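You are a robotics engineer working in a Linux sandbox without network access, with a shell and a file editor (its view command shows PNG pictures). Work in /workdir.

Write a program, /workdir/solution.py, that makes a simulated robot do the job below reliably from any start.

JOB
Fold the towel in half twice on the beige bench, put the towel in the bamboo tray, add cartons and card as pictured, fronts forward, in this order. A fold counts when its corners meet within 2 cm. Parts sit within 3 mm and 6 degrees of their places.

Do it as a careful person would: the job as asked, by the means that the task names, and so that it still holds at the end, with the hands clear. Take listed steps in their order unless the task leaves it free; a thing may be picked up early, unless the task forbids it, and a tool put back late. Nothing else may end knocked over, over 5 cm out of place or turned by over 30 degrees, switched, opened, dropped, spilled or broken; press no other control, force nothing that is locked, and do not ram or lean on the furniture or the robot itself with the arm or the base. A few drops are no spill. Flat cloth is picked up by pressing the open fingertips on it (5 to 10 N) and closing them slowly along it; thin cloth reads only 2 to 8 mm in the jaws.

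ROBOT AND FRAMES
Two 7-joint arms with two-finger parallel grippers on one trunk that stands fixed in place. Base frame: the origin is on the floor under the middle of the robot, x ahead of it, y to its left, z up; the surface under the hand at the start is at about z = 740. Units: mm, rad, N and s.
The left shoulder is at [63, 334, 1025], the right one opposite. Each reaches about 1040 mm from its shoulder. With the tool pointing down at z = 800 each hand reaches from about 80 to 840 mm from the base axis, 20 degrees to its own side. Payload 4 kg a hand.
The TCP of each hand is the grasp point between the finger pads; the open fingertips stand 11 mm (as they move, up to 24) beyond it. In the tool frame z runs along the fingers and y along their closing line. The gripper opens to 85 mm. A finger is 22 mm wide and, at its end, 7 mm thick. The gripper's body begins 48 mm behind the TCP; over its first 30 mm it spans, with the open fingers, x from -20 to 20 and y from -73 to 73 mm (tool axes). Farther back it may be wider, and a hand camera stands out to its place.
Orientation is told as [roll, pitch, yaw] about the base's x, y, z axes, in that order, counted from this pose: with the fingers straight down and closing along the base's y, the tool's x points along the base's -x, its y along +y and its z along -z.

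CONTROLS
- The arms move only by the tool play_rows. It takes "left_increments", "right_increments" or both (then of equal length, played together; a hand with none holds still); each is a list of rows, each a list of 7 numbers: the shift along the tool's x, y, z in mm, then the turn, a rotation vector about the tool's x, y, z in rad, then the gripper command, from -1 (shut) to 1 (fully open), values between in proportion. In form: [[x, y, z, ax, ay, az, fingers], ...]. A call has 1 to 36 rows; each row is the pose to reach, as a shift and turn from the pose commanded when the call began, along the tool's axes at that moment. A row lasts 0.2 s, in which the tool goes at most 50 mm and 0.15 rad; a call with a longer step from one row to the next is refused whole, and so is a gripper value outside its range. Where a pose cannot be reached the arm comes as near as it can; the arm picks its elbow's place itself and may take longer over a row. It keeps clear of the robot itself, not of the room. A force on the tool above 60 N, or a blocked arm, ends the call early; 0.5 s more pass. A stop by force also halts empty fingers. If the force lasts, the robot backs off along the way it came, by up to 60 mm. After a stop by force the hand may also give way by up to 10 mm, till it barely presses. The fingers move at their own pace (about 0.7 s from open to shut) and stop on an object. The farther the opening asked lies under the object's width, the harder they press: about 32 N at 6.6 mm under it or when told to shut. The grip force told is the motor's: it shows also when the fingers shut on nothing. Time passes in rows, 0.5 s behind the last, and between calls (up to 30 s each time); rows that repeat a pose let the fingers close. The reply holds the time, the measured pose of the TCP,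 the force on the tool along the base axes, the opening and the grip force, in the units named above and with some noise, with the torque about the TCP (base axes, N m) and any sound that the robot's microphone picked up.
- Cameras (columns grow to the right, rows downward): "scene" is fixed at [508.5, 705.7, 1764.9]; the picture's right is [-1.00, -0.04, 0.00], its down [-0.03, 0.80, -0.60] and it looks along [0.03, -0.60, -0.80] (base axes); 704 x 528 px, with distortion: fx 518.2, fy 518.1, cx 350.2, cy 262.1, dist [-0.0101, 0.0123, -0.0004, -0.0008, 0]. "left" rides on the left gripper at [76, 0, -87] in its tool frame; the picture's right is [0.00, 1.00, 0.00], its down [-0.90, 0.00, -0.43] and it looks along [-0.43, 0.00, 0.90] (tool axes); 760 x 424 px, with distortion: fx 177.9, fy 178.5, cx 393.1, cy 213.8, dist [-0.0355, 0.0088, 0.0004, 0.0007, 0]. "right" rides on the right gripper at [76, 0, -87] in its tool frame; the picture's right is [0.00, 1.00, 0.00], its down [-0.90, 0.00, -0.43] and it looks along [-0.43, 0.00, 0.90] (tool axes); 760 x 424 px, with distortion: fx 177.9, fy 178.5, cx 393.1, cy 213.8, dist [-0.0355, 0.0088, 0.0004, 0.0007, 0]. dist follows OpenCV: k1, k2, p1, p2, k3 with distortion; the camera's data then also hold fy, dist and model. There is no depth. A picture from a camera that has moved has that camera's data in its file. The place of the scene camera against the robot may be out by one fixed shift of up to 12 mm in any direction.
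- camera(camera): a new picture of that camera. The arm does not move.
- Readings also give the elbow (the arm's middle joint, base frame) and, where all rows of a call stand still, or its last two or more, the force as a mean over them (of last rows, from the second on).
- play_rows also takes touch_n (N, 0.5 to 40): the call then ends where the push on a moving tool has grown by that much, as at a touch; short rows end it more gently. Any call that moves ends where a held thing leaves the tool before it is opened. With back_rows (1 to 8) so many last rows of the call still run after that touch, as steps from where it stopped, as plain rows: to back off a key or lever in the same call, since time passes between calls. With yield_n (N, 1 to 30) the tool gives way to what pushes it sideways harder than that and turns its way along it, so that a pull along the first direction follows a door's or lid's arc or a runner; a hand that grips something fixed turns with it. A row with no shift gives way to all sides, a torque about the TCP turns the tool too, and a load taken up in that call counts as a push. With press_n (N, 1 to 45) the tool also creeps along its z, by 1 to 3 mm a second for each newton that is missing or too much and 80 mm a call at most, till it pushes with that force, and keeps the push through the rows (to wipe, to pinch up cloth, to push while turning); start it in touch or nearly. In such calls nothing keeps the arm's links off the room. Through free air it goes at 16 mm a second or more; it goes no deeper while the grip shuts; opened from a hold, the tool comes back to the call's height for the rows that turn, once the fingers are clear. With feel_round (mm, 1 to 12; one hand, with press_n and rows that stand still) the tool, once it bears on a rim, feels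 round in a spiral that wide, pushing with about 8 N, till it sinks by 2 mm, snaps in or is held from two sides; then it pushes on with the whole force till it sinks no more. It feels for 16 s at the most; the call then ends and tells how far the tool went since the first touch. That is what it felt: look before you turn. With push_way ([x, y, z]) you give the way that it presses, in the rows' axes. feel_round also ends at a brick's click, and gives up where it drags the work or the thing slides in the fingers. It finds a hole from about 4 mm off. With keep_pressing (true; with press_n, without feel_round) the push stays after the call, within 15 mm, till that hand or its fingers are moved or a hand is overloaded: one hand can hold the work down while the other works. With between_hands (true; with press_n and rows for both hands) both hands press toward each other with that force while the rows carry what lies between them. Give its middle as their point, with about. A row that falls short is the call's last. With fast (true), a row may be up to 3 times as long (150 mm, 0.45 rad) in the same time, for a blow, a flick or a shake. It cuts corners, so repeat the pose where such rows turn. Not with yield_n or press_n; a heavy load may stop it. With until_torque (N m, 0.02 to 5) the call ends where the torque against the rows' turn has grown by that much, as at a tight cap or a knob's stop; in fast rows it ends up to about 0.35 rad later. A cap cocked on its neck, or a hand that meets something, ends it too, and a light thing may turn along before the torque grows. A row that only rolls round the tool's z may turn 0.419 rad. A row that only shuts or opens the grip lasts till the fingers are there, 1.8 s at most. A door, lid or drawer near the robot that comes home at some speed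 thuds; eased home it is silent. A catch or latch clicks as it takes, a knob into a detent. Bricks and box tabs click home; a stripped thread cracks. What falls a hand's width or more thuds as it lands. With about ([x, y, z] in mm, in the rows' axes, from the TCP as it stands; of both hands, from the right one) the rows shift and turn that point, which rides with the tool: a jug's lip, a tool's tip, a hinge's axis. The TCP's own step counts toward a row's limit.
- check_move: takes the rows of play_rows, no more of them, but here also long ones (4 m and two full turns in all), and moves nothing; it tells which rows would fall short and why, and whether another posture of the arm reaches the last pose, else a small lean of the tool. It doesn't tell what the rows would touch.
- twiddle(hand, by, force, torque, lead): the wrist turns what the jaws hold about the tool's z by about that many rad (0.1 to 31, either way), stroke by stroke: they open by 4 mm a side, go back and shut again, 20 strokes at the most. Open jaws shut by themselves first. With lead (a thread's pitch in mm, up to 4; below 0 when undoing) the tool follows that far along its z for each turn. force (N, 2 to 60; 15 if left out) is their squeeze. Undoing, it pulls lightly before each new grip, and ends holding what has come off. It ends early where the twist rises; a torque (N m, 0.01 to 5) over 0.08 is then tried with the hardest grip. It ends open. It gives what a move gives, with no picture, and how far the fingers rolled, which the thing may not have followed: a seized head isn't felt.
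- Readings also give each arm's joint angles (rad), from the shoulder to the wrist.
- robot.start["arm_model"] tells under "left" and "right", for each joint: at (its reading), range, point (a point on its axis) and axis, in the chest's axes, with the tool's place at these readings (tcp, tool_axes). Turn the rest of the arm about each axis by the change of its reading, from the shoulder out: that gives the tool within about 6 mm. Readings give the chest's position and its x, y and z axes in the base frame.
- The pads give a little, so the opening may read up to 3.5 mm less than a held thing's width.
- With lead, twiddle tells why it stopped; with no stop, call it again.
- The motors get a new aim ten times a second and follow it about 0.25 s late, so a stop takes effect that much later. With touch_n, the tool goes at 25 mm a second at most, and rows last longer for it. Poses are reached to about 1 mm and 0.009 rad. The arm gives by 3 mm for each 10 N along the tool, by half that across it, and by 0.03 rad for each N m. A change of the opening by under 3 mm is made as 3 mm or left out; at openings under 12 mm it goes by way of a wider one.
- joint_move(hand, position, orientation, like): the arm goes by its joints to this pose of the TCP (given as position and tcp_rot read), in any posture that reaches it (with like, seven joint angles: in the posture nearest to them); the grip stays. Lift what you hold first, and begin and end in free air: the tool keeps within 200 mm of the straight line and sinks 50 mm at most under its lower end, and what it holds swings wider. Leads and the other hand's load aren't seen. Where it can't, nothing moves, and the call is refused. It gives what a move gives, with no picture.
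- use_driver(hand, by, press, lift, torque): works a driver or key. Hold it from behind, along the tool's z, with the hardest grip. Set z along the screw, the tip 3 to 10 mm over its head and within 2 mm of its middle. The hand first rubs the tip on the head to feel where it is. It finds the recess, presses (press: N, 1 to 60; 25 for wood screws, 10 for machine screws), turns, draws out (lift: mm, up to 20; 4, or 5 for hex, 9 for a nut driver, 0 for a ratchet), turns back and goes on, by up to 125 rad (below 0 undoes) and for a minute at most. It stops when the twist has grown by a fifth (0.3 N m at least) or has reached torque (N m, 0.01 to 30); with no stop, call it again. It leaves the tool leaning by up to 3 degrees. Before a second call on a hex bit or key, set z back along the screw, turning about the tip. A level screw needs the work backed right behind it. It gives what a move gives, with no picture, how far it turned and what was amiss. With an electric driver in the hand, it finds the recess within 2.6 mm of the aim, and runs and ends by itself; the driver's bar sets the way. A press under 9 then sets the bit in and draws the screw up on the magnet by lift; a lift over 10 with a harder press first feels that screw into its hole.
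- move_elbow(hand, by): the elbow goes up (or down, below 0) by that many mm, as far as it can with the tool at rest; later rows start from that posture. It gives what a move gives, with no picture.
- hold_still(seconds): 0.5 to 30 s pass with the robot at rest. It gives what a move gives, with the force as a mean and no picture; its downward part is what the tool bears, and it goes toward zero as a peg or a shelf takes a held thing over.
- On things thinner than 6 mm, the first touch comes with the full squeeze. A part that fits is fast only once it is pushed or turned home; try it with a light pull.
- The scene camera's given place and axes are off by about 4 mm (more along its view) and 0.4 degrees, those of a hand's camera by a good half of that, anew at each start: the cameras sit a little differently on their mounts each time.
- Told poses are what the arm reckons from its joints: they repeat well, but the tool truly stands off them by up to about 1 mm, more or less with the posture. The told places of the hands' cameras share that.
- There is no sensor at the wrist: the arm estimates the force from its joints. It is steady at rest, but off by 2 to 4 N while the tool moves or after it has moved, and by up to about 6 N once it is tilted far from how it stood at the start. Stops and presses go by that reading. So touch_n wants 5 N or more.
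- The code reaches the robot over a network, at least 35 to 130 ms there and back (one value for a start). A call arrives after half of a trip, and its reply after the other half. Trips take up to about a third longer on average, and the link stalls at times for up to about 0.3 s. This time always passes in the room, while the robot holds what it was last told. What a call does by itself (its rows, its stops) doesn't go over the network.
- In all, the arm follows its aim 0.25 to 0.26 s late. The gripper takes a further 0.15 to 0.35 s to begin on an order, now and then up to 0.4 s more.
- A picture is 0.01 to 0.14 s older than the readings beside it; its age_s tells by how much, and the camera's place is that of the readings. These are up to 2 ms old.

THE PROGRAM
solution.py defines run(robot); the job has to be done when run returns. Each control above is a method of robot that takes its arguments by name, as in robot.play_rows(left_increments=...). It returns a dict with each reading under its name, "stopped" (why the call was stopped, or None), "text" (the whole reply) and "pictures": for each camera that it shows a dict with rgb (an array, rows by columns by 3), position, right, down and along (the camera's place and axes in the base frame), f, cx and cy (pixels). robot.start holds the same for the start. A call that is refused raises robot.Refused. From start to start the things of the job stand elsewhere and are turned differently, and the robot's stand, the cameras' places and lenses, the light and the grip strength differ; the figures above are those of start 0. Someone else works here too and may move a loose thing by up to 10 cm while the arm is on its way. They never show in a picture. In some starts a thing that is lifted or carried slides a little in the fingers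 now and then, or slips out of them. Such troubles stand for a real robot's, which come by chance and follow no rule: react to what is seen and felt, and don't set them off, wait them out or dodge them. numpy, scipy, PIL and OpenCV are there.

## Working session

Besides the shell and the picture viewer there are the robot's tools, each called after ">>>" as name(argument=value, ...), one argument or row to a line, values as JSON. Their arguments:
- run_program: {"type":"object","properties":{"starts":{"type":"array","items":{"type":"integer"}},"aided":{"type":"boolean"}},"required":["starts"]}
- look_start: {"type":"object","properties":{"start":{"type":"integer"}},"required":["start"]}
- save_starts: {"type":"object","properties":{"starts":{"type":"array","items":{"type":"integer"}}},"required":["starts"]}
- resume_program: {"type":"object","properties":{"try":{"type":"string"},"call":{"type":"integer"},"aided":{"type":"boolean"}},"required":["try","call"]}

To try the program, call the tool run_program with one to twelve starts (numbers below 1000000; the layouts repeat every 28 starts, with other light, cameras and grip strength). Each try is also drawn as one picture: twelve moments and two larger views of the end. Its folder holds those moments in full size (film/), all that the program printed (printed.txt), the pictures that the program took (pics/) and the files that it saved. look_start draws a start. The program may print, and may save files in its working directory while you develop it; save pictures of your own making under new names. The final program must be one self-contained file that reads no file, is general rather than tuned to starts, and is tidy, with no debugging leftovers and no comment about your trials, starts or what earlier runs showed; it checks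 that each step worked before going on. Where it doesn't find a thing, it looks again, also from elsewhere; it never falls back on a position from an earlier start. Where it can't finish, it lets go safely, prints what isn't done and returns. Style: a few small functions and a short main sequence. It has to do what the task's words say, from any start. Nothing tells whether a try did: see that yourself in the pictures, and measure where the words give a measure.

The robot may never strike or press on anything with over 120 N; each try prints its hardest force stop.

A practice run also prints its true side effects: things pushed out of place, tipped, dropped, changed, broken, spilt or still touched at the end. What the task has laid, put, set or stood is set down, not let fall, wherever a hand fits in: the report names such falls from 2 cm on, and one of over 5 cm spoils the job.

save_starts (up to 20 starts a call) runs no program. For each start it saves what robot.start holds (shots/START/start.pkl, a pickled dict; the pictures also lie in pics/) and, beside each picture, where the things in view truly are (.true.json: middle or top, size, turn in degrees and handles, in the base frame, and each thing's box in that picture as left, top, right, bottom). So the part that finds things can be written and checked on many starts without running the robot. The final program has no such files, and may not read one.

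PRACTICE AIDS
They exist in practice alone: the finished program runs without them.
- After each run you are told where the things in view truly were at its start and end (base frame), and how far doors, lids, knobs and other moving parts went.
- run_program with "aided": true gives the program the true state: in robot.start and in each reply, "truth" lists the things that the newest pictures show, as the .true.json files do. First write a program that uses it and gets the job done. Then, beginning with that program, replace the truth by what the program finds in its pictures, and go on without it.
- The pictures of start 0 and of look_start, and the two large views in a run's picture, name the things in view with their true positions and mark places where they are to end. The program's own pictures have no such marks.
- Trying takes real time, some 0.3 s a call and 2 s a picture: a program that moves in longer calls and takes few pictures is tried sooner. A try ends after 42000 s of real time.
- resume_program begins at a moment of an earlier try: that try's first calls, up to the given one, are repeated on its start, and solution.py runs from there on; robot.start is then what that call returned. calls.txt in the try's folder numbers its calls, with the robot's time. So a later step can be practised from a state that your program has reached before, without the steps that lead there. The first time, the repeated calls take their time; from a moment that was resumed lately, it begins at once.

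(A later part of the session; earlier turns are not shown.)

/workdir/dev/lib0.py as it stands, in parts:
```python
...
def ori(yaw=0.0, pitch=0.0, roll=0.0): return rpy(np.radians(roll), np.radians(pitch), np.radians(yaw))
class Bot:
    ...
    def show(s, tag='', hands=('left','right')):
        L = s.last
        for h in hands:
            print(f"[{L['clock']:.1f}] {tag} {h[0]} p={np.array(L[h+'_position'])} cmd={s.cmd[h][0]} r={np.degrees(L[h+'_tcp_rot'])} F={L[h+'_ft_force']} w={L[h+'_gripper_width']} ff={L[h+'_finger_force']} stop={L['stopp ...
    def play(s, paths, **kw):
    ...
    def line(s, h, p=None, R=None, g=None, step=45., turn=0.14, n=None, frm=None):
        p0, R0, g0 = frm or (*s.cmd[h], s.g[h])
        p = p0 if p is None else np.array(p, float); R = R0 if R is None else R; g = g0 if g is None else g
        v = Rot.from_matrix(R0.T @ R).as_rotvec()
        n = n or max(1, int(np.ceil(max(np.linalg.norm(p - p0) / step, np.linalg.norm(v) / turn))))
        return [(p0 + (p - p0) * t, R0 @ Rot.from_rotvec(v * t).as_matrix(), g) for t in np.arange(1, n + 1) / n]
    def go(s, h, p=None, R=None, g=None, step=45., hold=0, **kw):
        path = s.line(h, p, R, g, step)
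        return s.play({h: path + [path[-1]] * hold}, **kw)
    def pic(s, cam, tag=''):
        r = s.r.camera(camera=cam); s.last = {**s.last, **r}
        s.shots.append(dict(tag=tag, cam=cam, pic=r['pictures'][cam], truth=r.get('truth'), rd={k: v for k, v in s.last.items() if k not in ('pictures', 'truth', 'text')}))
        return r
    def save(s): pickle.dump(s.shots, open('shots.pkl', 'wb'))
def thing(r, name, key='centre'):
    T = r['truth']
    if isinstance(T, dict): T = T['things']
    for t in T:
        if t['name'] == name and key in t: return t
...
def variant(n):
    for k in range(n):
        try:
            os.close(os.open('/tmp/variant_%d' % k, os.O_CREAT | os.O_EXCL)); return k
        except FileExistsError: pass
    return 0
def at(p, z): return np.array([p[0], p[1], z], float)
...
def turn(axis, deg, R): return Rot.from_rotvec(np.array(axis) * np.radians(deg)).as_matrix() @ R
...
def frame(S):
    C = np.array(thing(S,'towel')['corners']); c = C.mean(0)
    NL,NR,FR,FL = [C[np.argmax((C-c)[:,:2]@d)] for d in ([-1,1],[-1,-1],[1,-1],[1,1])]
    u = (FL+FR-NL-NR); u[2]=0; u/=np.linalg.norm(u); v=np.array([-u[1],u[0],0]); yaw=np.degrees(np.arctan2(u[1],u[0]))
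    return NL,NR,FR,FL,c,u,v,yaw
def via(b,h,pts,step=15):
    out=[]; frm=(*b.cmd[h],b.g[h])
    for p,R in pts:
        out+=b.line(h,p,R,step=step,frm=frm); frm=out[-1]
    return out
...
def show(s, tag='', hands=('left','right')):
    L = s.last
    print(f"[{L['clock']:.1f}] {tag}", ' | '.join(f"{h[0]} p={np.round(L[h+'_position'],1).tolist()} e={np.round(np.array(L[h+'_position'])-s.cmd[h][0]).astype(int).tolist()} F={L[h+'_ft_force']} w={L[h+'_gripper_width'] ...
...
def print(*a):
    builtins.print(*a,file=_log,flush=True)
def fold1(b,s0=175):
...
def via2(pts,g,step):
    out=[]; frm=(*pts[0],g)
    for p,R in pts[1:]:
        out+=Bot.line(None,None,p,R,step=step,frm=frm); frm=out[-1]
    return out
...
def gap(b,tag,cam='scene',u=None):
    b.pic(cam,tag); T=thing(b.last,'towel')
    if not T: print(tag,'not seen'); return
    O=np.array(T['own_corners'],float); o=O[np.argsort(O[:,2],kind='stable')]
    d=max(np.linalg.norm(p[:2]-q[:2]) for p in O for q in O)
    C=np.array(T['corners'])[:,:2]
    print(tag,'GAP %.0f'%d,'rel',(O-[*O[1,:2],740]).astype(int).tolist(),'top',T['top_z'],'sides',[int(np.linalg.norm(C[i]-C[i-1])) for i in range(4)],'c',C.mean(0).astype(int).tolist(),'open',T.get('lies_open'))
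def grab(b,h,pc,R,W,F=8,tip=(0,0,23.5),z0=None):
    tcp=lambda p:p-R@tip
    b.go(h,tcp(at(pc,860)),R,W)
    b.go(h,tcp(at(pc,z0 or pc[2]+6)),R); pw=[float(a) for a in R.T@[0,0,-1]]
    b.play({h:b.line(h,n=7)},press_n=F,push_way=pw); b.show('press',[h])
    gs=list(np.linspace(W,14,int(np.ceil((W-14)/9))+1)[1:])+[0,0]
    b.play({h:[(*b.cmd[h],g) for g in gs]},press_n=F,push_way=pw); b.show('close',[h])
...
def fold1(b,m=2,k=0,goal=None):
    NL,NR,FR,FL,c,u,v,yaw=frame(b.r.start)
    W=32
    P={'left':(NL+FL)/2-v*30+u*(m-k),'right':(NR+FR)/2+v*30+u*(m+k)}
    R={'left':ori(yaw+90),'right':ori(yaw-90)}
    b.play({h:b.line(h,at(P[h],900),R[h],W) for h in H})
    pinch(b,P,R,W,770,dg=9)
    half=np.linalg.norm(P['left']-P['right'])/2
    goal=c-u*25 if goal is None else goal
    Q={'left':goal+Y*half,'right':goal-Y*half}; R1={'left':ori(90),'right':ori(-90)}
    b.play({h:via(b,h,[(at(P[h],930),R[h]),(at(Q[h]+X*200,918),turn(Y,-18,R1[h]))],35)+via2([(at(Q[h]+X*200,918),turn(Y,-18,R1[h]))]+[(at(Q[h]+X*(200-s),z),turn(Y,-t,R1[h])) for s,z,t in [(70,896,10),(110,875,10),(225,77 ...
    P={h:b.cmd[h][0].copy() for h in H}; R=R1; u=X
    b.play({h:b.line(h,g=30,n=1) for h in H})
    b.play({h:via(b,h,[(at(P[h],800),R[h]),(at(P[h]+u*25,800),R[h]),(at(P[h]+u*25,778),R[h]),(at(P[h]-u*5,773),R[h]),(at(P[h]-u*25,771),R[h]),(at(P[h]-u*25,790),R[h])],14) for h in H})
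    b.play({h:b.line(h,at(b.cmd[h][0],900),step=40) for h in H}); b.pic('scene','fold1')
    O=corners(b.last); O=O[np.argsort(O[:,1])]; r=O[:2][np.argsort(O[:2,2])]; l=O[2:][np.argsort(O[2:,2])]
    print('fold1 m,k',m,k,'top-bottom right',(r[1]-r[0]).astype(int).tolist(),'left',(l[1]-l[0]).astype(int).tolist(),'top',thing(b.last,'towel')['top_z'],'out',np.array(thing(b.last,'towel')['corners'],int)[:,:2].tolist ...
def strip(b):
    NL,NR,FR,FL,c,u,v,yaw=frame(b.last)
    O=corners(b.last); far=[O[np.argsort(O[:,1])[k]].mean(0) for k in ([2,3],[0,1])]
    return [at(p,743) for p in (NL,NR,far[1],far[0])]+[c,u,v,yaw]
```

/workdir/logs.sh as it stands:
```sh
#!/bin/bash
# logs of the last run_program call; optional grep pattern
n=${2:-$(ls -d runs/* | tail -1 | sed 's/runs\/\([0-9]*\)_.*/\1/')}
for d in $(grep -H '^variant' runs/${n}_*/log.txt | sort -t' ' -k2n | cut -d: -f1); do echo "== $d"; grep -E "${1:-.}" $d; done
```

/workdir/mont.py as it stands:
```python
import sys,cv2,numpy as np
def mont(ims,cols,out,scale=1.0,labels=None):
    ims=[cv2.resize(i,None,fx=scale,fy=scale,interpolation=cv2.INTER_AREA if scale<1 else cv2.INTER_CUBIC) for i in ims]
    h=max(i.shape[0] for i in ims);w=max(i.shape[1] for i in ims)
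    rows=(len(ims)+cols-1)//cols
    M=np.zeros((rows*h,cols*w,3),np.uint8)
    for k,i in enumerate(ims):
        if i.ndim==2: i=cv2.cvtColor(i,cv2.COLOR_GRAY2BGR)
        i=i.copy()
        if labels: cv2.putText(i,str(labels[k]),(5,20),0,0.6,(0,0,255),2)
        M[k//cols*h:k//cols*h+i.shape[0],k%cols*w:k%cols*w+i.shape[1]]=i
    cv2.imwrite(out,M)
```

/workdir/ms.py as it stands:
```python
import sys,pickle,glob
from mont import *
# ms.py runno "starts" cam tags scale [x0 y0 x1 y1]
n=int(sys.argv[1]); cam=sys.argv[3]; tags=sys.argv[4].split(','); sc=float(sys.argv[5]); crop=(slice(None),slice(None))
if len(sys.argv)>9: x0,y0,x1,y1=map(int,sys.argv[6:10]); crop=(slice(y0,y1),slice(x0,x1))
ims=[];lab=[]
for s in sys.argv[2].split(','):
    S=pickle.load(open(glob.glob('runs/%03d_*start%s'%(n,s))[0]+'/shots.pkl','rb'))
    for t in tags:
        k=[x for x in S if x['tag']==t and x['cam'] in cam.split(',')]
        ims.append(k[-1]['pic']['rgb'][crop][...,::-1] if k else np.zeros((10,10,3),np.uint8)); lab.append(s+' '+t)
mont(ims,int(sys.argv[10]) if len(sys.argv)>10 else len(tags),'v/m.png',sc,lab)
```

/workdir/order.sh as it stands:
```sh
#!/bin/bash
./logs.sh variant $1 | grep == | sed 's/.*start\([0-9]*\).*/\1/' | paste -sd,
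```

View /workdir/v/m.png

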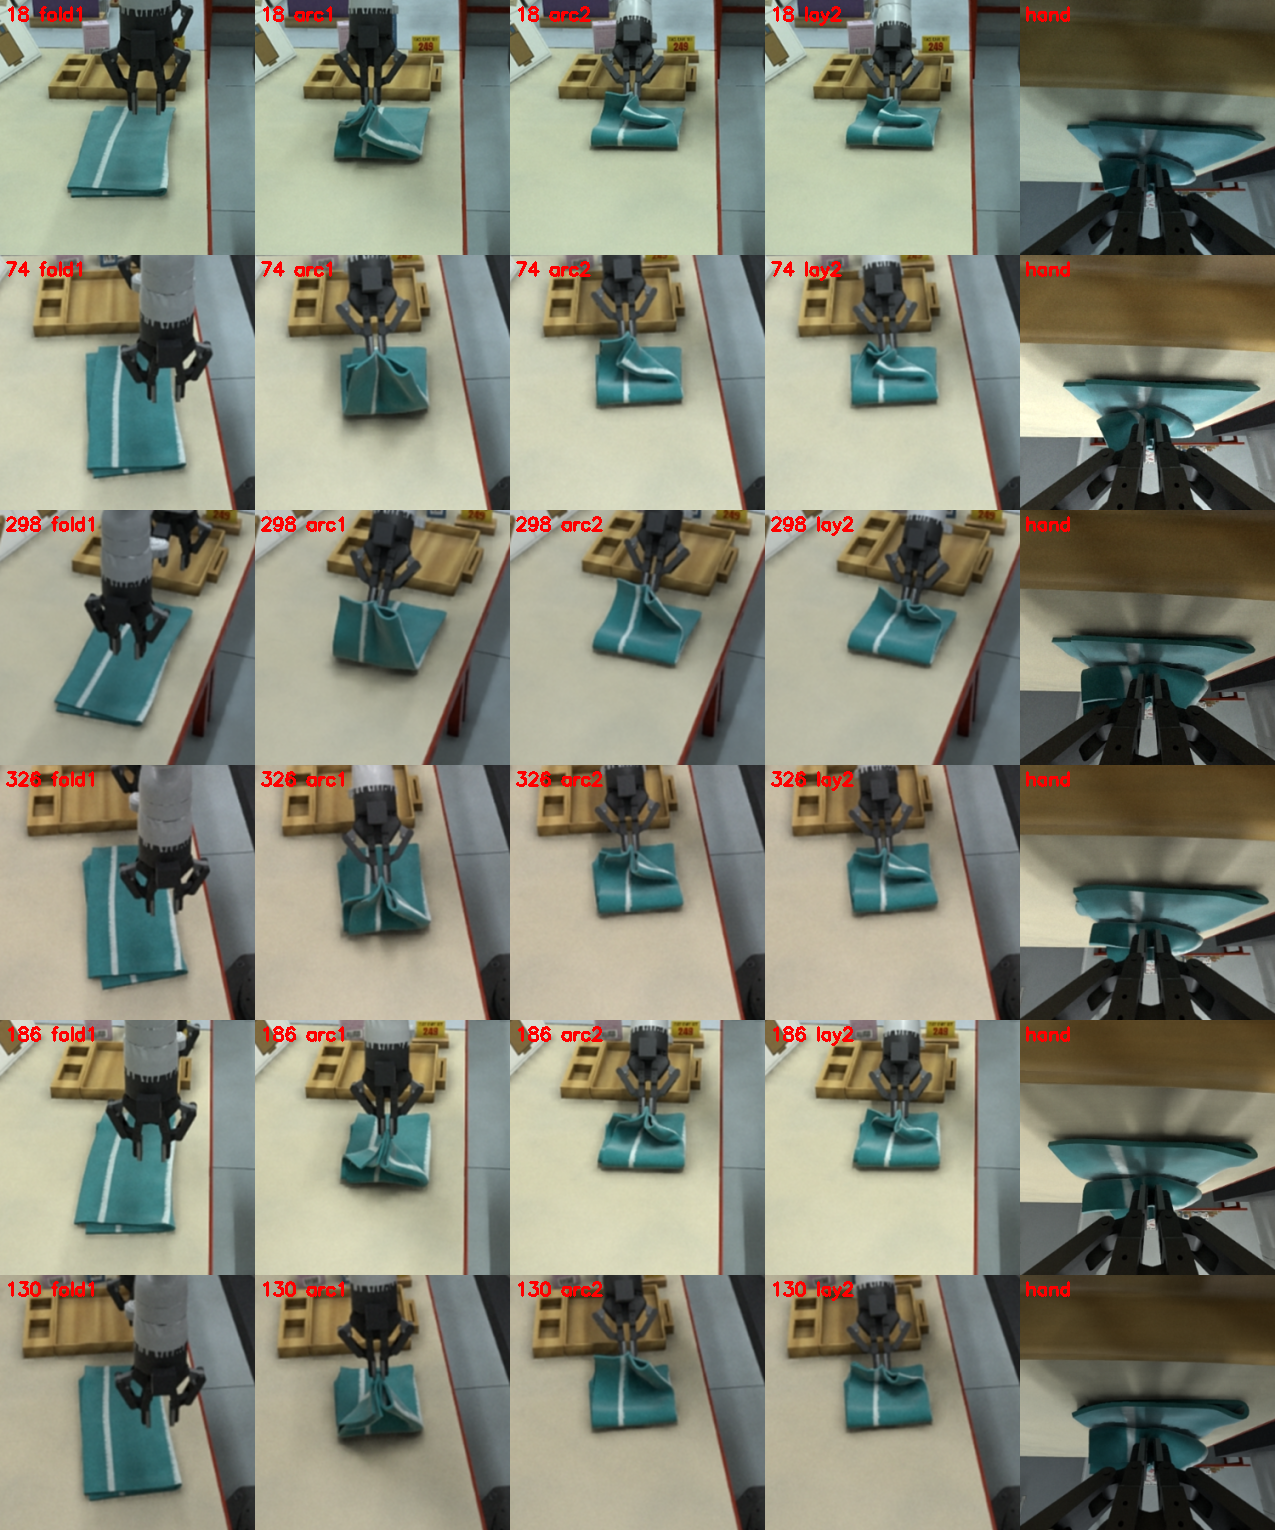

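```bash
cd /workdir && python3 - <<'E'
s=open('dev/lib0.py').read()
a=s.rindex("    b.play({h:via(b,h,[(at(P[h],930),R[h]),(at(Q[h]+X*200")
e=s.index("\n",a)
s=s[:a]+"    b.play({h:via(b,h,[(at(P[h],945),R[h]),(at(Q[h]+X*235,935),turn(Y,-18,R1[h]))],35)+via2([(at(Q[h]+X*235,935),turn(Y,-18,R1[h]))]+[(at(Q[h]+X*(235-s),z),turn(Y,-t,R1[h])) for s,z,t in [(50,914,14),(105,896,10),(145,875,10),(260,778,10)]],0,18) for h in H})"+s[e:]
s+='''
def swing(b,h,p,y0,y1,z=900):
    n=int(abs(y1-y0)/22)+1; p0=b.cmd[h][0]
    b.play({h:[(at(p0+(np.array(p)-p0)*t,p0[2]+(z-p0[2])*t),ori(y0+(y1-y0)*t),b.g[h]) for t in np.arange(1,3*n+1)/(3*n)]})
'''
open('dev/lib0.py','w').write(s)
E
cat > dev/e9.py <<'E'
def run(robot):
    t00=time.time()
    b = Bot(robot); S = robot.start; V=variant(12)
    print('variant',V,time.ctime())
    tray=np.array(thing(S,'bamboo tray','top')['top'])
    m,k=[(2,-2.5),(2,-2),(1,-3)][V%3]
    fold1(b,m,k,goal=tray+X*10+Y*325)
    NL,NR,FR,FL,c,u,v,yaw=strip(b)
    h='left'
    b.play({'right':b.line('right',[330,-520,1000],ori(-90,0),85)})
    e1=(NL+FL)/2; e0=(NR+FR)/2; L=np.linalg.norm(e1-e0); s=v
    W,F=40,8
    off,T1,hh,al,be,inn,zr=[(0,1.3,0,55,45,12,785),(0,1.3,0,55,45,22,790),(0,1.0,0,55,45,12,785),(0,1.3,15,55,45,12,800),
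                       (8,1.3,0,55,45,12,785),(8,1.3,0,55,45,22,790),(8,1.3,15,55,55,12,805),(8,1.3,0,55,45,32,795),
                       (-8,1.3,0,55,45,12,785),(-8,1.3,0,55,45,22,790),(-8,1.3,15,55,55,12,805),(-8,1.3,0,55,45,32,795)][V]
    swing(b,h,e0,90,270+yaw)
    R0=ori(yaw+270); e0=e0+u*off; e1=e1+u*(off+2)
    def tcp(pc,R): return pc-R@[-11,0,23.5]
    pc=at(e0+s*inn,746); R=turn(u,al,R0)
    grab(b,h,pc,R,W,F,(-11,0,23.5))
    Lp=L-2*inn-20
    def arc(t):
        R=turn(u,al-(al+be)*min(1,t/T1),R0)
        return tcp(at(pc+s*Lp/2*(1-np.cos(t)),748+(Lp/2+hh)*np.sin(t)),R),R,0
    R=turn(u,-be,R0); end=tcp(at(e1-s*(inn+15+22),zr),R)
    path=[arc(t) for t in list(np.linspace(0.08,T1,16))+list(np.linspace(T1,2.5,10)[1:])]
    b.play({h:path+b.line(h,end,R,step=15,frm=path[-1])}); b.pic('scene','lay2'); b.pic('left','lay2')
    b.play({h:b.line(h,g=50,n=1)})
    b.go(h,b.cmd[h][0]+[0,0,100]+s*50,step=30)
    gap(b,'end2')
    NL,NR,FR,FL,c,u,v,yaw=frame(b.last)
    b.go(h,at(c+v*40,890),ori(yaw+270),85); b.pic('left','end2')
    b.go(h,[400,560,1000],ori(270))
    h='right'
    d=(-u-v)/2**.5; D=(-X-Y)/2**.5
    q,W,zc,mode=[(55,70,830,1),(55,70,850,1),(45,60,830,1),(65,80,835,1),(50,70,830,2),(55,70,830,0),(25,60,840,3),(45,50,830,1),(55,70,825,1),(45,60,830,2),(55,70,880,1),(40,55,825,2)][V]
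    if mode<2:
        pc=at(c+d*(110-q),762); R=ori(yaw-135); goal=tray+D*(110-q); RE=ori(-135)
    else:
        pc=at(c-v*(77-q),762); R=RE=ori(-180 if mode==2 else -90); goal=tray-Y*(77-q); R=turn(Z,yaw,R)
    b.go(h,at(pc,900),ori(-120)); grab(b,h,pc,R,W,10); z=b.cmd[h][0][2]; gap(b,'pinch3')
    if mode==0: pts=[(at(pc,800),R),(at(tray+X*30+Y*160,zc),ori(-120)),(at(tray+X*30+Y*100,zc),ori(-125)),(at(goal-D*30,zc),RE)]
    if mode==1: pts=[(at(pc,800),R),(at(tray+X*-10+Y*160,zc),ori(-100)),(at(tray+X*0+Y*90,zc),ori(-95)),(at(tray+X*0+Y*20,zc),ori(-110)),(at(goal-D*30,zc),RE)]
    if mode>=2: pts=[(at(pc,800),R),(at(tray+Y*170,zc),RE),(at(goal+Y*40,zc),RE)]
    P=via(b,h,pts+[(at(goal,z+8),RE)],15); n=len(P)
    b.play({h:P[:n*2//3]}); b.pic('scene','mid')
    b.play({h:P[n*2//3:]}); b.show('in',[h]); gap(b,'in')
    b.play({h:b.line(h,n=4)},press_n=4); b.play({h:[(*b.cmd[h],g) for g in (30,45,W)]},press_n=4)
    b.go(h,at(b.cmd[h][0],900),step=30)
    gap(b,'end3'); T=thing(b.last,'bamboo tray'); print('tray moved',np.array(T['centre'])-tray-[21,0,10])
    b.go(h,at(tray+Y*40,895),ori(-90),85); b.pic('right','end3')
    b.save(); print(time.time()-t00)
E
cat dev/lib0.py dev/e9.py > solution.py; rm -f /tmp/variant_*
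```

```text
(no output)
```

>>> run_program(
  starts=[18,46,74,102,130,158,186,214,242,270,298,326],
  aided=true,
)

```text
start 18: the program ran to its end; ended at 86 s after 40 calls; force stops 0; side effects: none; picture: runs/013_start18/film.png
truly, at the start (base frame, mm): towel middle [516.0, 166.0, 743.0], its own corners [[350.0, 314.0, 745.0], [367.0, 0.0, 743.0], [684.0, 20.0, 743.0], [666.0, 332.0, 743.0]], 100% lying open; beige bench top [715.0, 70.0, 740.0], turned -90.0 degrees; bamboo tray top [473.0, -152.0, 745.0], turned -90.0 degrees; price card middle [388.0, -304.0, 776.0], turned -175.0 degrees; small cream carton middle [583.0, -331.0, 785.0], turned 16.0 degrees; large wash carton middle [489.0, -342.0, 807.0], turned 11.0 degrees; bamboo tray middle [494.0, -152.0, 755.0], turned -90.0 degrees; price card rest middle [388.0, -304.0, 751.0], turned -175.0 degrees; header card middle [715.0, -589.0, 841.0], turned 0.0 degrees; leaflet middle [869.0, -140.0, 873.0], turned -104.0 degrees; card rest middle [715.0, -610.0, 755.0], turned 0.0 degrees
truly, at the end (base frame, mm): towel middle [468.0, -147.0, 761.0], its own corners [[521.0, -53.0, 772.0], [543.0, -200.0, 776.0], [552.0, -103.0, 775.0], [522.0, -55.0, 779.0]], 25% lying open; beige bench top [715.0, 70.0, 740.0], turned -90.0 degrees; bamboo tray top [473.0, -152.0, 745.0], turned -90.0 degrees; price card middle [388.0, -304.0, 776.0], turned -175.0 degrees; small cream carton middle [583.0, -331.0, 785.0], turned 16.0 degrees; large wash carton middle [489.0, -342.0, 807.0], turned 11.0 degrees; bamboo tray middle [493.0, -152.0, 755.0], turned -90.0 degrees; price card rest middle [388.0, -304.0, 751.0], turned -175.0 degrees; leaflet middle [869.0, -140.0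, 873.0], turned -104.0 degrees

start 46: the program ran to its end; ended at 90 s after 40 calls; force stops 0; side effects: none; picture: runs/013_start46/film.png
truly, at the start (base frame, mm): towel middle [516.0, 166.0, 743.0], its own corners [[350.0, 314.0, 745.0], [367.0, 0.0, 743.0], [684.0, 20.0, 743.0], [665.0, 332.0, 743.0]], 100% lying open; beige bench top [715.0, 70.0, 740.0], turned -90.0 degrees; bamboo tray top [473.0, -152.0, 745.0], turned -90.0 degrees; price card middle [388.0, -304.0, 776.0], turned -175.0 degrees; small cream carton middle [583.0, -331.0, 785.0], turned 16.0 degrees; large wash carton middle [489.0, -341.0, 807.0], turned 11.0 degrees; price card rest middle [388.0, -304.0, 751.0], turned -175.0 degrees; bamboo tray middle [494.0, -152.0, 755.0], turned -90.0 degrees
truly, at the end (base frame, mm): towel middle [471.0, -145.0, 757.0], its own corners [[548.0, -63.0, 748.0], [527.0, -70.0, 768.0], [524.0, -53.0, 760.0], [547.0, -63.0, 754.0]], 26% lying open; beige bench top [715.0, 70.0, 740.0], turned -90.0 degrees; bamboo tray top [473.0, -152.0, 745.0], turned -90.0 degrees; price card middle [388.0, -304.0, 776.0], turned -175.0 degrees; small cream carton middle [583.0, -331.0, 785.0], turned 16.0 degrees; large wash carton middle [489.0, -341.0, 807.0], turned 11.0 degrees; bamboo tray middle [494.0, -152.0, 755.0], turned -90.0 degrees; price card rest middle [388.0, -304.0, 751.0], turned -175.0 degrees; leaflet middle [869.0, -140.0, 873.0], turned -104.0 degrees

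start 74: the program ran to its end; ended at 93 s after 40 calls; force stops 0; side effects: none; picture: runs/013_start74/film.png
truly, at the start (base frame, mm): towel middle [516.0, 166.0, 743.0], its own corners [[350.0, 314.0, 745.0], [367.0, 0.0, 743.0], [684.0, 20.0, 743.0], [665.0, 332.0, 743.0]], 100% lying open; beige bench top [715.0, 70.0, 740.0], turned -90.0 degrees; bamboo tray top [473.0, -152.0, 745.0], turned -90.0 degrees; price card middle [388.0, -304.0, 776.0], turned -175.0 degrees; small cream carton middle [583.0, -331.0, 785.0], turned 16.0 degrees; large wash carton middle [489.0, -341.0, 807.0], turned 11.0 degrees; price card rest middle [388.0, -304.0, 751.0], turned -175.0 degrees; bamboo tray middle [494.0, -152.0, 755.0], turned -90.0 degrees; header card middle [715.0, -589.0, 841.0], turned 0.0 degrees; card rest middle [715.0, -610.0, 755.0], turned 0.0 degrees; leaflet middle [869.0, -140.0, 873.0], turned -104.0 degrees
truly, at the end (base frame, mm): towel middle [467.0, -154.0, 763.0], its own corners [[499.0, -65.0, 749.0], [407.0, -153.0, 792.0], [536.0, -77.0, 763.0], [537.0, -69.0, 756.0]], 22% lying open; beige bench top [715.0, 70.0, 740.0], turned -90.0 degrees; bamboo tray top [474.0, -164.0, 745.0], turned -88.0 degrees; price card middle [388.0, -304.0, 776.0], turned -175.0 degrees; small cream carton middle [583.0, -331.0, 785.0], turned 16.0 degrees; large wash carton middle [489.0, -341.0, 807.0], turned 11.0 degrees; bamboo tray middle [495.0, -163.0, 755.0], turned -88.0 degrees; price card rest middle [388.0, -304.0, 751.0], turned -175.0 degrees; leaflet middle [869.0, -140.0, 873.0], turned -104.0 degrees

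start 102: the program ran to its end; ended at 87 s after 40 calls; force stops 0; side effects: none; picture: runs/013_start102/film.png
truly, at the start (base frame, mm): towel middle [516.0, 166.0, 743.0], its own corners [[350.0, 314.0, 745.0], [367.0, 0.0, 743.0], [684.0, 20.0, 743.0], [665.0, 332.0, 743.0]], 100% lying open; beige bench top [715.0, 70.0, 740.0], turned -90.0 degrees; bamboo tray top [473.0, -152.0, 745.0], turned -90.0 degrees; price card middle [388.0, -304.0, 776.0], turned -175.0 degrees; small cream carton middle [583.0, -331.0, 785.0], turned 16.0 degrees; large wash carton middle [489.0, -341.0, 807.0], turned 11.0 degrees; price card rest middle [388.0, -304.0, 751.0], turned -175.0 degrees; bamboo tray middle [494.0, -152.0, 755.0], turned -90.0 degrees; header card middle [715.0, -589.0, 841.0], turned 0.0 degrees
truly, at the end (base frame, mm): towel middle [461.0, -145.0, 759.0], its own corners [[520.0, -54.0, 748.0], [431.0, -174.0, 789.0], [529.0, -54.0, 771.0], [526.0, -58.0, 753.0]], 25% lying open; beige bench top [715.0, 70.0, 740.0], turned -90.0 degrees; bamboo tray top [473.0, -152.0, 745.0], turned -90.0 degrees; price card middle [388.0, -304.0, 776.0], turned -175.0 degrees; small cream carton middle [583.0, -331.0, 785.0], turned 16.0 degrees; large wash carton middle [489.0, -341.0, 807.0], turned 11.0 degrees; bamboo tray middle [494.0, -152.0, 755.0], turned -90.0 degrees; price card rest middle [388.0, -304.0, 751.0], turned -175.0 degrees; leaflet middle [869.0, -140.0, 873.0], turned -104.0 degrees

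start 130: the program ran to its end; ended at 87 s after 40 calls; force stops 0; side effects: none; picture: runs/013_start130/film.png
truly, at the start (base frame, mm): towel middle [516.0, 166.0, 743.0], its own corners [[350.0, 314.0, 745.0], [367.0, 0.0, 743.0], [684.0, 20.0, 743.0], [665.0, 332.0, 743.0]], 100% lying open; beige bench top [715.0, 70.0, 740.0], turned -90.0 degrees; bamboo tray top [473.0, -152.0, 745.0], turned -90.0 degrees; price card middle [388.0, -304.0, 776.0], turned -175.0 degrees; small cream carton middle [583.0, -331.0, 785.0], turned 16.0 degrees; large wash carton middle [489.0, -341.0, 807.0], turned 11.0 degrees; price card rest middle [388.0, -304.0, 751.0], turned -175.0 degrees; bamboo tray middle [494.0, -152.0, 755.0], turned -90.0 degrees
truly, at the end (base frame, mm): towel middle [475.0, -156.0, 761.0], its own corners [[492.0, -92.0, 748.0], [557.0, -85.0, 756.0], [560.0, -78.0, 748.0], [537.0, -99.0, 748.0]], 25% lying open; beige bench top [715.0, 70.0, 740.0], turned -90.0 degrees; bamboo tray top [473.0, -152.0, 745.0], turned -90.0 degrees; price card middle [388.0, -304.0, 776.0], turned -175.0 degrees; small cream carton middle [583.0, -331.0, 785.0], turned 16.0 degrees; large wash carton middle [489.0, -341.0, 807.0], turned 11.0 degrees; bamboo tray middle [494.0, -152.0, 755.0], turned -90.0 degrees; price card rest middle [388.0, -304.0, 751.0], turned -175.0 degrees; leaflet middle [869.0, -140.0, 873.0], turned -104.0 degrees

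start 158: the program ran to its end; ended at 89 s after 40 calls; force stops 0; side effects: none; picture: runs/013_start158/film.png
truly, at the start (base frame, mm): towel middle [516.0, 166.0, 743.0], its own corners [[350.0, 314.0, 745.0], [367.0, 0.0, 743.0], [684.0, 20.0, 743.0], [666.0, 332.0, 743.0]], 100% lying open; beige bench top [715.0, 70.0, 740.0], turned -90.0 degrees; bamboo tray top [473.0, -152.0, 745.0], turned -90.0 degrees; price card middle [388.0, -304.0, 776.0], turned -175.0 degrees; small cream carton middle [583.0, -331.0, 785.0], turned 16.0 degrees; large wash carton middle [489.0, -342.0, 807.0], turned 11.0 degrees; price card rest middle [388.0, -304.0, 751.0], turned -175.0 degrees; bamboo tray middle [494.0, -152.0, 755.0], turned -90.0 degrees; header card middle [715.0, -589.0, 841.0], turned 0.0 degrees; leaflet middle [869.0, -140.0, 873.0], turned -104.0 degrees
truly, at the end (base frame, mm): towel middle [455.0, -160.0, 763.0], its own corners [[527.0, -93.0, 748.0], [502.0, -85.0, 766.0], [504.0, -60.0, 749.0], [531.0, -94.0, 753.0]], 24% lying open; beige bench top [715.0, 70.0, 740.0], turned -90.0 degrees; bamboo tray top [473.0, -152.0, 745.0], turned -90.0 degrees; price card middle [388.0, -304.0, 776.0], turned -175.0 degrees; small cream carton middle [583.0, -331.0, 785.0], turned 16.0 degrees; large wash carton middle [489.0, -342.0, 807.0], turned 11.0 degrees; bamboo tray middle [493.0, -152.0, 755.0], turned -90.0 degrees; price card rest middle [388.0, -304.0, 751.0], turned -175.0 degrees; leaflet middle [869.0, -140.0, 873.0], turned -104.0 degrees

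start 186: the program ran to its end; ended at 88 s after 40 calls; force stops 0; side effects: none; picture: runs/013_start186/film.png
truly, at the start (base frame, mm): towel middle [516.0, 166.0, 743.0], its own corners [[350.0, 314.0, 745.0], [367.0, 0.0, 743.0], [684.0, 20.0, 743.0], [665.0, 332.0, 743.0]], 100% lying open; beige bench top [715.0, 70.0, 740.0], turned -90.0 degrees; bamboo tray top [473.0, -152.0, 745.0], turned -90.0 degrees; price card middle [388.0, -304.0, 776.0], turned -175.0 degrees; small cream carton middle [583.0, -331.0, 785.0], turned 16.0 degrees; large wash carton middle [489.0, -341.0, 807.0], turned 11.0 degrees; price card rest middle [388.0, -304.0, 751.0], turned -175.0 degrees; bamboo tray middle [494.0, -152.0, 755.0], turned -90.0 degrees
truly, at the end (base frame, mm): towel middle [461.0, -153.0, 764.0], its own corners [[507.0, -39.0, 789.0], [550.0, -168.0, 752.0], [480.0, -62.0, 763.0], [532.0, -77.0, 755.0]], 26% lying open; beige bench top [715.0, 70.0, 740.0], turned -90.0 degrees; bamboo tray top [473.0, -152.0, 745.0], turned -90.0 degrees; price card middle [388.0, -304.0, 776.0], turned -175.0 degrees; small cream carton middle [583.0, -331.0, 785.0], turned 16.0 degrees; large wash carton middle [489.0, -341.0, 807.0], turned 11.0 degrees; bamboo tray middle [494.0, -152.0, 755.0], turned -90.0 degrees; price card rest middle [388.0, -304.0, 751.0], turned -175.0 degrees; leaflet middle [869.0, -140.0, 873.0], turned -104.0 degrees

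start 214: the program ran to its end; ended at 93 s after 40 calls; force stops 0; side effects: none; picture: runs/013_start214/film.png
truly, at the start (base frame, mm): towel middle [516.0, 166.0, 743.0], its own corners [[350.0, 314.0, 745.0], [367.0, 0.0, 743.0], [684.0, 20.0, 743.0], [665.0, 332.0, 743.0]], 100% lying open; beige bench top [715.0, 70.0, 740.0], turned -90.0 degrees; bamboo tray top [473.0, -152.0, 745.0], turned -90.0 degrees; price card middle [388.0, -304.0, 776.0], turned -175.0 degrees; small cream carton middle [583.0, -331.0, 785.0], turned 16.0 degrees; large wash carton middle [489.0, -341.0, 807.0], turned 11.0 degrees; bamboo tray middle [494.0, -152.0, 755.0], turned -90.0 degrees; price card rest middle [388.0, -304.0, 751.0], turned -175.0 degrees
truly, at the end (base frame, mm): towel middle [455.0, -142.0, 766.0], its own corners [[501.0, -36.0, 784.0], [557.0, -137.0, 752.0], [481.0, -56.0, 785.0], [494.0, -49.0, 784.0]], 24% lying open; beige bench top [715.0, 70.0, 740.0], turned -90.0 degrees; price card middle [388.0, -304.0, 776.0], turned -175.0 degrees; small cream carton middle [583.0, -331.0, 785.0], turned 16.0 degrees; large wash carton middle [489.0, -341.0, 807.0], turned 11.0 degrees; bamboo tray middle [494.0, -152.0, 755.0], turned -90.0 degrees; price card rest middle [388.0, -304.0, 751.0], turned -175.0 degrees; leaflet middle [869.0, -140.0, 873.0], turned -104.0 degrees

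start 242: the program ran to its end; ended at 88 s after 40 calls; force stops 0; side effects: none; picture: runs/013_start242/film.png
truly, at the start (base frame, mm): towel middle [516.0, 166.0, 743.0], its own corners [[350.0, 314.0, 745.0], [367.0, 0.0, 743.0], [684.0, 20.0, 743.0], [665.0, 332.0, 743.0]], 100% lying open; beige bench top [715.0, 70.0, 740.0], turned -90.0 degrees; bamboo tray top [473.0, -152.0, 745.0], turned -90.0 degrees; price card middle [388.0, -304.0, 776.0], turned -175.0 degrees; small cream carton middle [583.0, -331.0, 785.0], turned 16.0 degrees; large wash carton middle [489.0, -341.0, 807.0], turned 11.0 degrees; price card rest middle [388.0, -304.0, 751.0], turned -175.0 degrees; bamboo tray middle [494.0, -152.0, 755.0], turned -90.0 degrees; header card middle [715.0, -589.0, 841.0], turned 0.0 degrees; leaflet middle [869.0, -140.0, 873.0], turned -104.0 degrees; card rest middle [715.0, -610.0, 755.0], turned 0.0 degrees
truly, at the end (base frame, mm): towel middle [468.0, -148.0, 762.0], its own corners [[522.0, -54.0, 748.0], [537.0, -72.0, 766.0], [530.0, -58.0, 759.0], [524.0, -65.0, 754.0]], 22% lying open; beige bench top [715.0, 70.0, 740.0], turned -90.0 degrees; bamboo tray top [473.0, -152.0, 745.0], turned -90.0 degrees; price card middle [388.0, -304.0, 776.0], turned -175.0 degrees; small cream carton middle [583.0, -331.0, 785.0], turned 16.0 degrees; large wash carton middle [489.0, -341.0, 807.0], turned 11.0 degrees; bamboo tray middle [494.0, -152.0, 755.0], turned -90.0 degrees; price card rest middle [388.0, -304.0, 751.0], turned -175.0 degrees; leaflet middle [869.0, -140.0, 873.0], turned -104.0 degrees

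start 270: the program ran to its end; ended at 91 s after 40 calls; force stops 0; side effects: none; picture: runs/013_start270/film.png
truly, at the start (base frame, mm): towel middle [516.0, 166.0, 743.0], its own corners [[350.0, 314.0, 745.0], [367.0, 0.0, 743.0], [684.0, 20.0, 743.0], [665.0, 332.0, 743.0]], 100% lying open; beige bench top [715.0, 70.0, 740.0], turned -90.0 degrees; bamboo tray top [473.0, -152.0, 745.0], turned -90.0 degrees; price card middle [388.0, -304.0, 776.0], turned -175.0 degrees; small cream carton middle [583.0, -331.0, 785.0], turned 16.0 degrees; large wash carton middle [489.0, -341.0, 807.0], turned 11.0 degrees; price card rest middle [388.0, -304.0, 751.0], turned -175.0 degrees; bamboo tray middle [494.0, -152.0, 755.0], turned -90.0 degrees; leaflet middle [869.0, -140.0, 873.0], turned -104.0 degrees; header card middle [715.0, -589.0, 841.0], turned 0.0 degrees
truly, at the end (base frame, mm): towel middle [453.0, -150.0, 760.0], its own corners [[483.0, -38.0, 791.0], [578.0, -210.0, 776.0], [451.0, -59.0, 785.0], [473.0, -49.0, 790.0]], 30% lying open; beige bench top [715.0, 70.0, 740.0], turned -90.0 degrees; bamboo tray top [473.0, -152.0, 745.0], turned -90.0 degrees; price card middle [388.0, -304.0, 776.0], turned -175.0 degrees; small cream carton middle [583.0, -331.0, 785.0], turned 16.0 degrees; large wash carton middle [489.0, -341.0, 807.0], turned 11.0 degrees; bamboo tray middle [494.0, -152.0, 755.0], turned -90.0 degrees; price card rest middle [388.0, -304.0, 751.0], turned -175.0 degrees; leaflet middle [869.0, -140.0, 873.0], turned -104.0 degrees

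start 298: the program ran to its end; ended at 87 s after 40 calls; force stops 0; side effects: none; picture: runs/013_start298/film.png
truly, at the start (base frame, mm): towel middle [516.0, 166.0, 743.0], its own corners [[350.0, 314.0, 745.0], [367.0, 0.0, 743.0], [684.0, 20.0, 743.0], [665.0, 332.0, 743.0]], 100% lying open; beige bench top [715.0, 70.0, 740.0], turned -90.0 degrees; bamboo tray top [473.0, -152.0, 745.0], turned -90.0 degrees; price card middle [388.0, -304.0, 776.0], turned -175.0 degrees; small cream carton middle [583.0, -331.0, 785.0], turned 16.0 degrees; large wash carton middle [489.0, -341.0, 807.0], turned 11.0 degrees; price card rest middle [388.0, -304.0, 751.0], turned -175.0 degrees; bamboo tray middle [494.0, -152.0, 755.0], turned -90.0 degrees; header card middle [715.0, -589.0, 841.0], turned 0.0 degrees; leaflet middle [869.0, -140.0, 873.0], turned -104.0 degrees
truly, at the end (base frame, mm): towel middle [473.0, -151.0, 760.0], its own corners [[542.0, -77.0, 748.0], [544.0, -79.0, 767.0], [545.0, -66.0, 759.0], [549.0, -75.0, 753.0]], 25% lying open; beige bench top [715.0, 70.0, 740.0], turned -90.0 degrees; bamboo tray top [473.0, -152.0, 745.0], turned -90.0 degrees; price card middle [388.0, -304.0, 776.0], turned -175.0 degrees; small cream carton middle [583.0, -331.0, 785.0], turned 16.0 degrees; large wash carton middle [489.0, -341.0, 807.0], turned 11.0 degrees; bamboo tray middle [494.0, -152.0, 755.0], turned -90.0 degrees; price card rest middle [388.0, -304.0, 751.0], turned -175.0 degrees; leaflet middle [869.0, -140.0, 873.0], turned -104.0 degrees

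start 326: the program ran to its end; ended at 82 s after 40 calls; force stops 0; side effects: none; picture: runs/013_start326/film.png
truly, at the start (base frame, mm): towel middle [516.0, 166.0, 743.0], its own corners [[350.0, 314.0, 745.0], [367.0, 0.0, 743.0], [684.0, 20.0, 743.0], [665.0, 332.0, 743.0]], 100% lying open; beige bench top [715.0, 70.0, 740.0], turned -90.0 degrees; bamboo tray top [473.0, -152.0, 745.0], turned -90.0 degrees; price card middle [388.0, -304.0, 776.0], turned -175.0 degrees; small cream carton middle [583.0, -331.0, 785.0], turned 16.0 degrees; large wash carton middle [489.0, -341.0, 807.0], turned 11.0 degrees; price card rest middle [388.0, -304.0, 751.0], turned -175.0 degrees; bamboo tray middle [494.0, -152.0, 755.0], turned -90.0 degrees
truly, at the end (base frame, mm): towel middle [464.0, -150.0, 758.0], its own corners [[510.0, -54.0, 754.0], [543.0, -86.0, 763.0], [529.0, -63.0, 758.0], [522.0, -59.0, 754.0]], 25% lying open; beige bench top [715.0, 70.0, 740.0], turned -90.0 degrees; bamboo tray top [473.0, -152.0, 745.0], turned -90.0 degrees; price card middle [388.0, -304.0, 776.0], turned -175.0 degrees; small cream carton middle [583.0, -331.0, 785.0], turned 16.0 degrees; large wash carton middle [489.0, -341.0, 807.0], turned 11.0 degrees; bamboo tray middle [494.0, -152.0, 755.0], turned -90.0 degrees; price card rest middle [388.0, -304.0, 751.0], turned -175.0 degrees; leaflet middle [869.0, -140.0, 873.0], turned -104.0 degrees
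```

```bash
cd /workdir; ./logs.sh 'end2|end3|close r|NOTE|^fold1|tray moved' | sed 's/p=.*w=/w=/; s/ out .*//; s/, /,/g' | cut -c1-150;  python3 ms.py 13 $(./order.sh) left,right end2,end3 0.8 200 10 600 280 6
```

```text
== runs/013_start214/log.txt
fold1 m,k 2 -2.5 top-bottom right [6,8,7] left [-5,7,5] top 754.0
end2 GAP 218 rel [[-45,202,3],[0,0,3],[-64,208,15],[-50,209,8]] top 773.0 sides [154,163,201,214] c [488,238] open 0.35
[77.5] close r w=10.9 ff=39.9 
end3 GAP 115 rel [[-56,101,44],[0,0,12],[-76,81,45],[-63,88,44]] top 800.0 sides [144,113,163,151] c [452,-135] open 0.24
tray moved [0. 0. 0.]
== runs/013_start242/log.txt
fold1 m,k 2 -2 top-bottom right [7,5,7] left [1,3,6] top 752.0
end2 GAP 144 rel [[67,124,3],[0,0,35],[71,55,37],[68,127,9]] top 805.0 sides [158,140,155,151] c [479,253] open 0.24
[72.6] close r w=13.6 ff=27.5 
end3 GAP 23 rel [[-15,18,8],[0,0,26],[-7,14,19],[-13,7,14]] top 797.0 sides [152,139,132,144] c [465,-146] open 0.22
tray moved [0. 0. 0.]
== runs/013_start270/log.txt
fold1 m,k 1 -3 top-bottom right [8,2,7] left [5,1,5] top 754.0
end2 GAP 217 rel [[-39,204,3],[0,0,3],[-58,209,15],[-34,204,8]] top 774.0 sides [159,161,199,206] c [495,236] open 0.35
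[75.8] close r w=10.0 ff=32.5 
end3 GAP 197 rel [[-95,172,51],[0,0,36],[-127,151,45],[-105,161,50]] top 794.0 sides [129,154,153,196] c [463,-144] open 0.3
tray moved [0. 0. 0.]
== runs/013_start186/log.txt
fold1 m,k 2 -2.5 top-bottom right [9,3,7] left [8,1,5] top 755.0
end2 GAP 201 rel [[-52,165,3],[0,0,3],[-83,183,15],[-44,165,8]] top 778.0 sides [158,166,189,170] c [495,243] open 0.35
[72.3] close r w=14.1 ff=27.9 
end3 GAP 136 rel [[-43,129,49],[0,0,12],[-70,106,23],[-18,91,15]] top 800.0 sides [138,125,147,178] c [454,-142] open 0.26
tray moved [0. 0. 0.]
== runs/013_start298/log.txt
fold1 m,k 2 -2 top-bottom right [8,3,7] left [7,0,5] top 758.0
end2 GAP 14 rel [[2,-1,3],[0,0,22],[1,12,14],[9,0,8]] top 772.0 sides [151,149,159,155] c [481,250] open 0.27
[71.3] close r w=18.9 ff=28.5 
end3 GAP 13 rel [[-2,2,8],[0,0,27],[1,13,19],[5,4,13]] top 782.0 sides [153,140,155,152] c [471,-146] open 0.25
tray moved [0. 0. 0.]
== runs/013_start326/log.txt
fold1 m,k 1 -3 top-bottom right [7,3,7] left [7,0,5] top 757.0
end2 GAP 121 rel [[6,113,3],[0,0,33],[11,120,14],[13,113,8]] top 796.0 sides [157,145,160,156] c [481,250] open 0.27
[67.6] close r w=13.3 ff=25.9 
end3 GAP 46 rel [[-33,32,14],[0,0,23],[-14,23,18],[-21,27,14]] top 782.0 sides [158,133,144,156] c [458,-153] open 0.25
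tray moved [0. 0. 0.]
== runs/013_start130/log.txt
fold1 m,k 2 -2.5 top-bottom right [6,7,7] left [-5,6,5] top 753.0
end2 GAP 32 rel [[4,-24,3],[0,0,18],[-1,8,6],[-1,-19,7]] top 769.0 sides [152,162,155,173] c [481,252] open 0.28
[71.1] close r w=16.9 ff=25.6 
end3 GAP 69 rel [[-65,-7,8],[0,0,16],[3,7,8],[-20,-14,8]] top 785.0 sides [155,150,140,153] c [476,-146] open 0.25
tray moved [0. 0. 0.]
== runs/013_start18/log.txt
fold1 m,k 2 -2 top-bottom right [8,3,7] left [6,1,5] top 755.0
end2 GAP 148 rel [[24,145,3],[0,0,37],[43,77,31],[29,145,8]] top 793.0 sides [159,142,153,152] c [482,247] open 0.25
[71.0] close r w=11.2 ff=29.1 
end3 GAP 149 rel [[-22,147,32],[0,0,36],[9,97,35],[-21,145,39]] top 797.0 sides [147,147,139,153] c [459,-138] open 0.25
tray moved [-1.  0.  0.]
== runs/013_start102/log.txt
fold1 m,k 1 -3 top-bottom right [9,2,7] left [7,0,5] top 754.0
end2 GAP 161 rel [[113,109,3],[0,0,31],[111,38,25],[120,108,8]] top 800.0 sides [140,151,151,159] c [481,250] open 0.25
[71.3] close r w=14.1 ff=28.2 
end3 GAP 155 rel [[89,120,8],[0,0,49],[98,120,31],[95,116,13]] top 789.0 sides [150,139,140,163] c [460,-143] open 0.25
tray moved [0. 0. 0.]
== runs/013_start74/log.txt
fold1 m,k 2 -2.5 top-bottom right [57,5,0] left [47,6,0] top 757.0
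end2 GAP 166 rel [[97,77,3],[0,0,35],[140,81,12],[144,82,3]] top 775.0 sides [150,154,154,155] c [476,248] open 0.25
[77.1] close r w=19.4 ff=28.1 
end3 GAP 155 rel [[92,88,9],[0,0,52],[129,76,23],[130,84,16]] top 797.0 sides [149,118,150,140] c [468,-143] open 0.22
tray moved [  1. -11.   0.]
== runs/013_start158/log.txt
fold1 m,k 2 -2 top-bottom right [9,0,6] left [12,-1,2] top 756.0
end2 GAP 40 rel [[11,-16,3],[0,0,21],[1,16,7],[23,-18,6]] top 773.0 sides [151,153,152,167] c [475,251] open 0.29
[73.2] close r w=12.9 ff=34.4 
end3 GAP 43 rel [[25,-8,8],[0,0,26],[2,25,9],[29,-9,13]] top 799.0 sides [136,125,133,176] c [446,-157] open 0.24
tray moved [-1.  0.  0.]
== runs/013_start46/log.txt
fold1 m,k 1 -3 top-bottom right [7,4,7] left [0,3,6] top 753.0
end2 GAP 33 rel [[23,-7,3],[0,0,23],[-2,15,14],[23,-4,9]] top 771.0 sides [178,141,154,150] c [475,235] open 0.27
[74.4] close r w=16.3 ff=33.0 
end3 GAP 26 rel [[21,7,8],[0,0,28],[-3,17,20],[20,7,14]] top 775.0 sides [158,155,148,154] c [472,-144] open 0.26
tray moved [0. 0. 0.]
```

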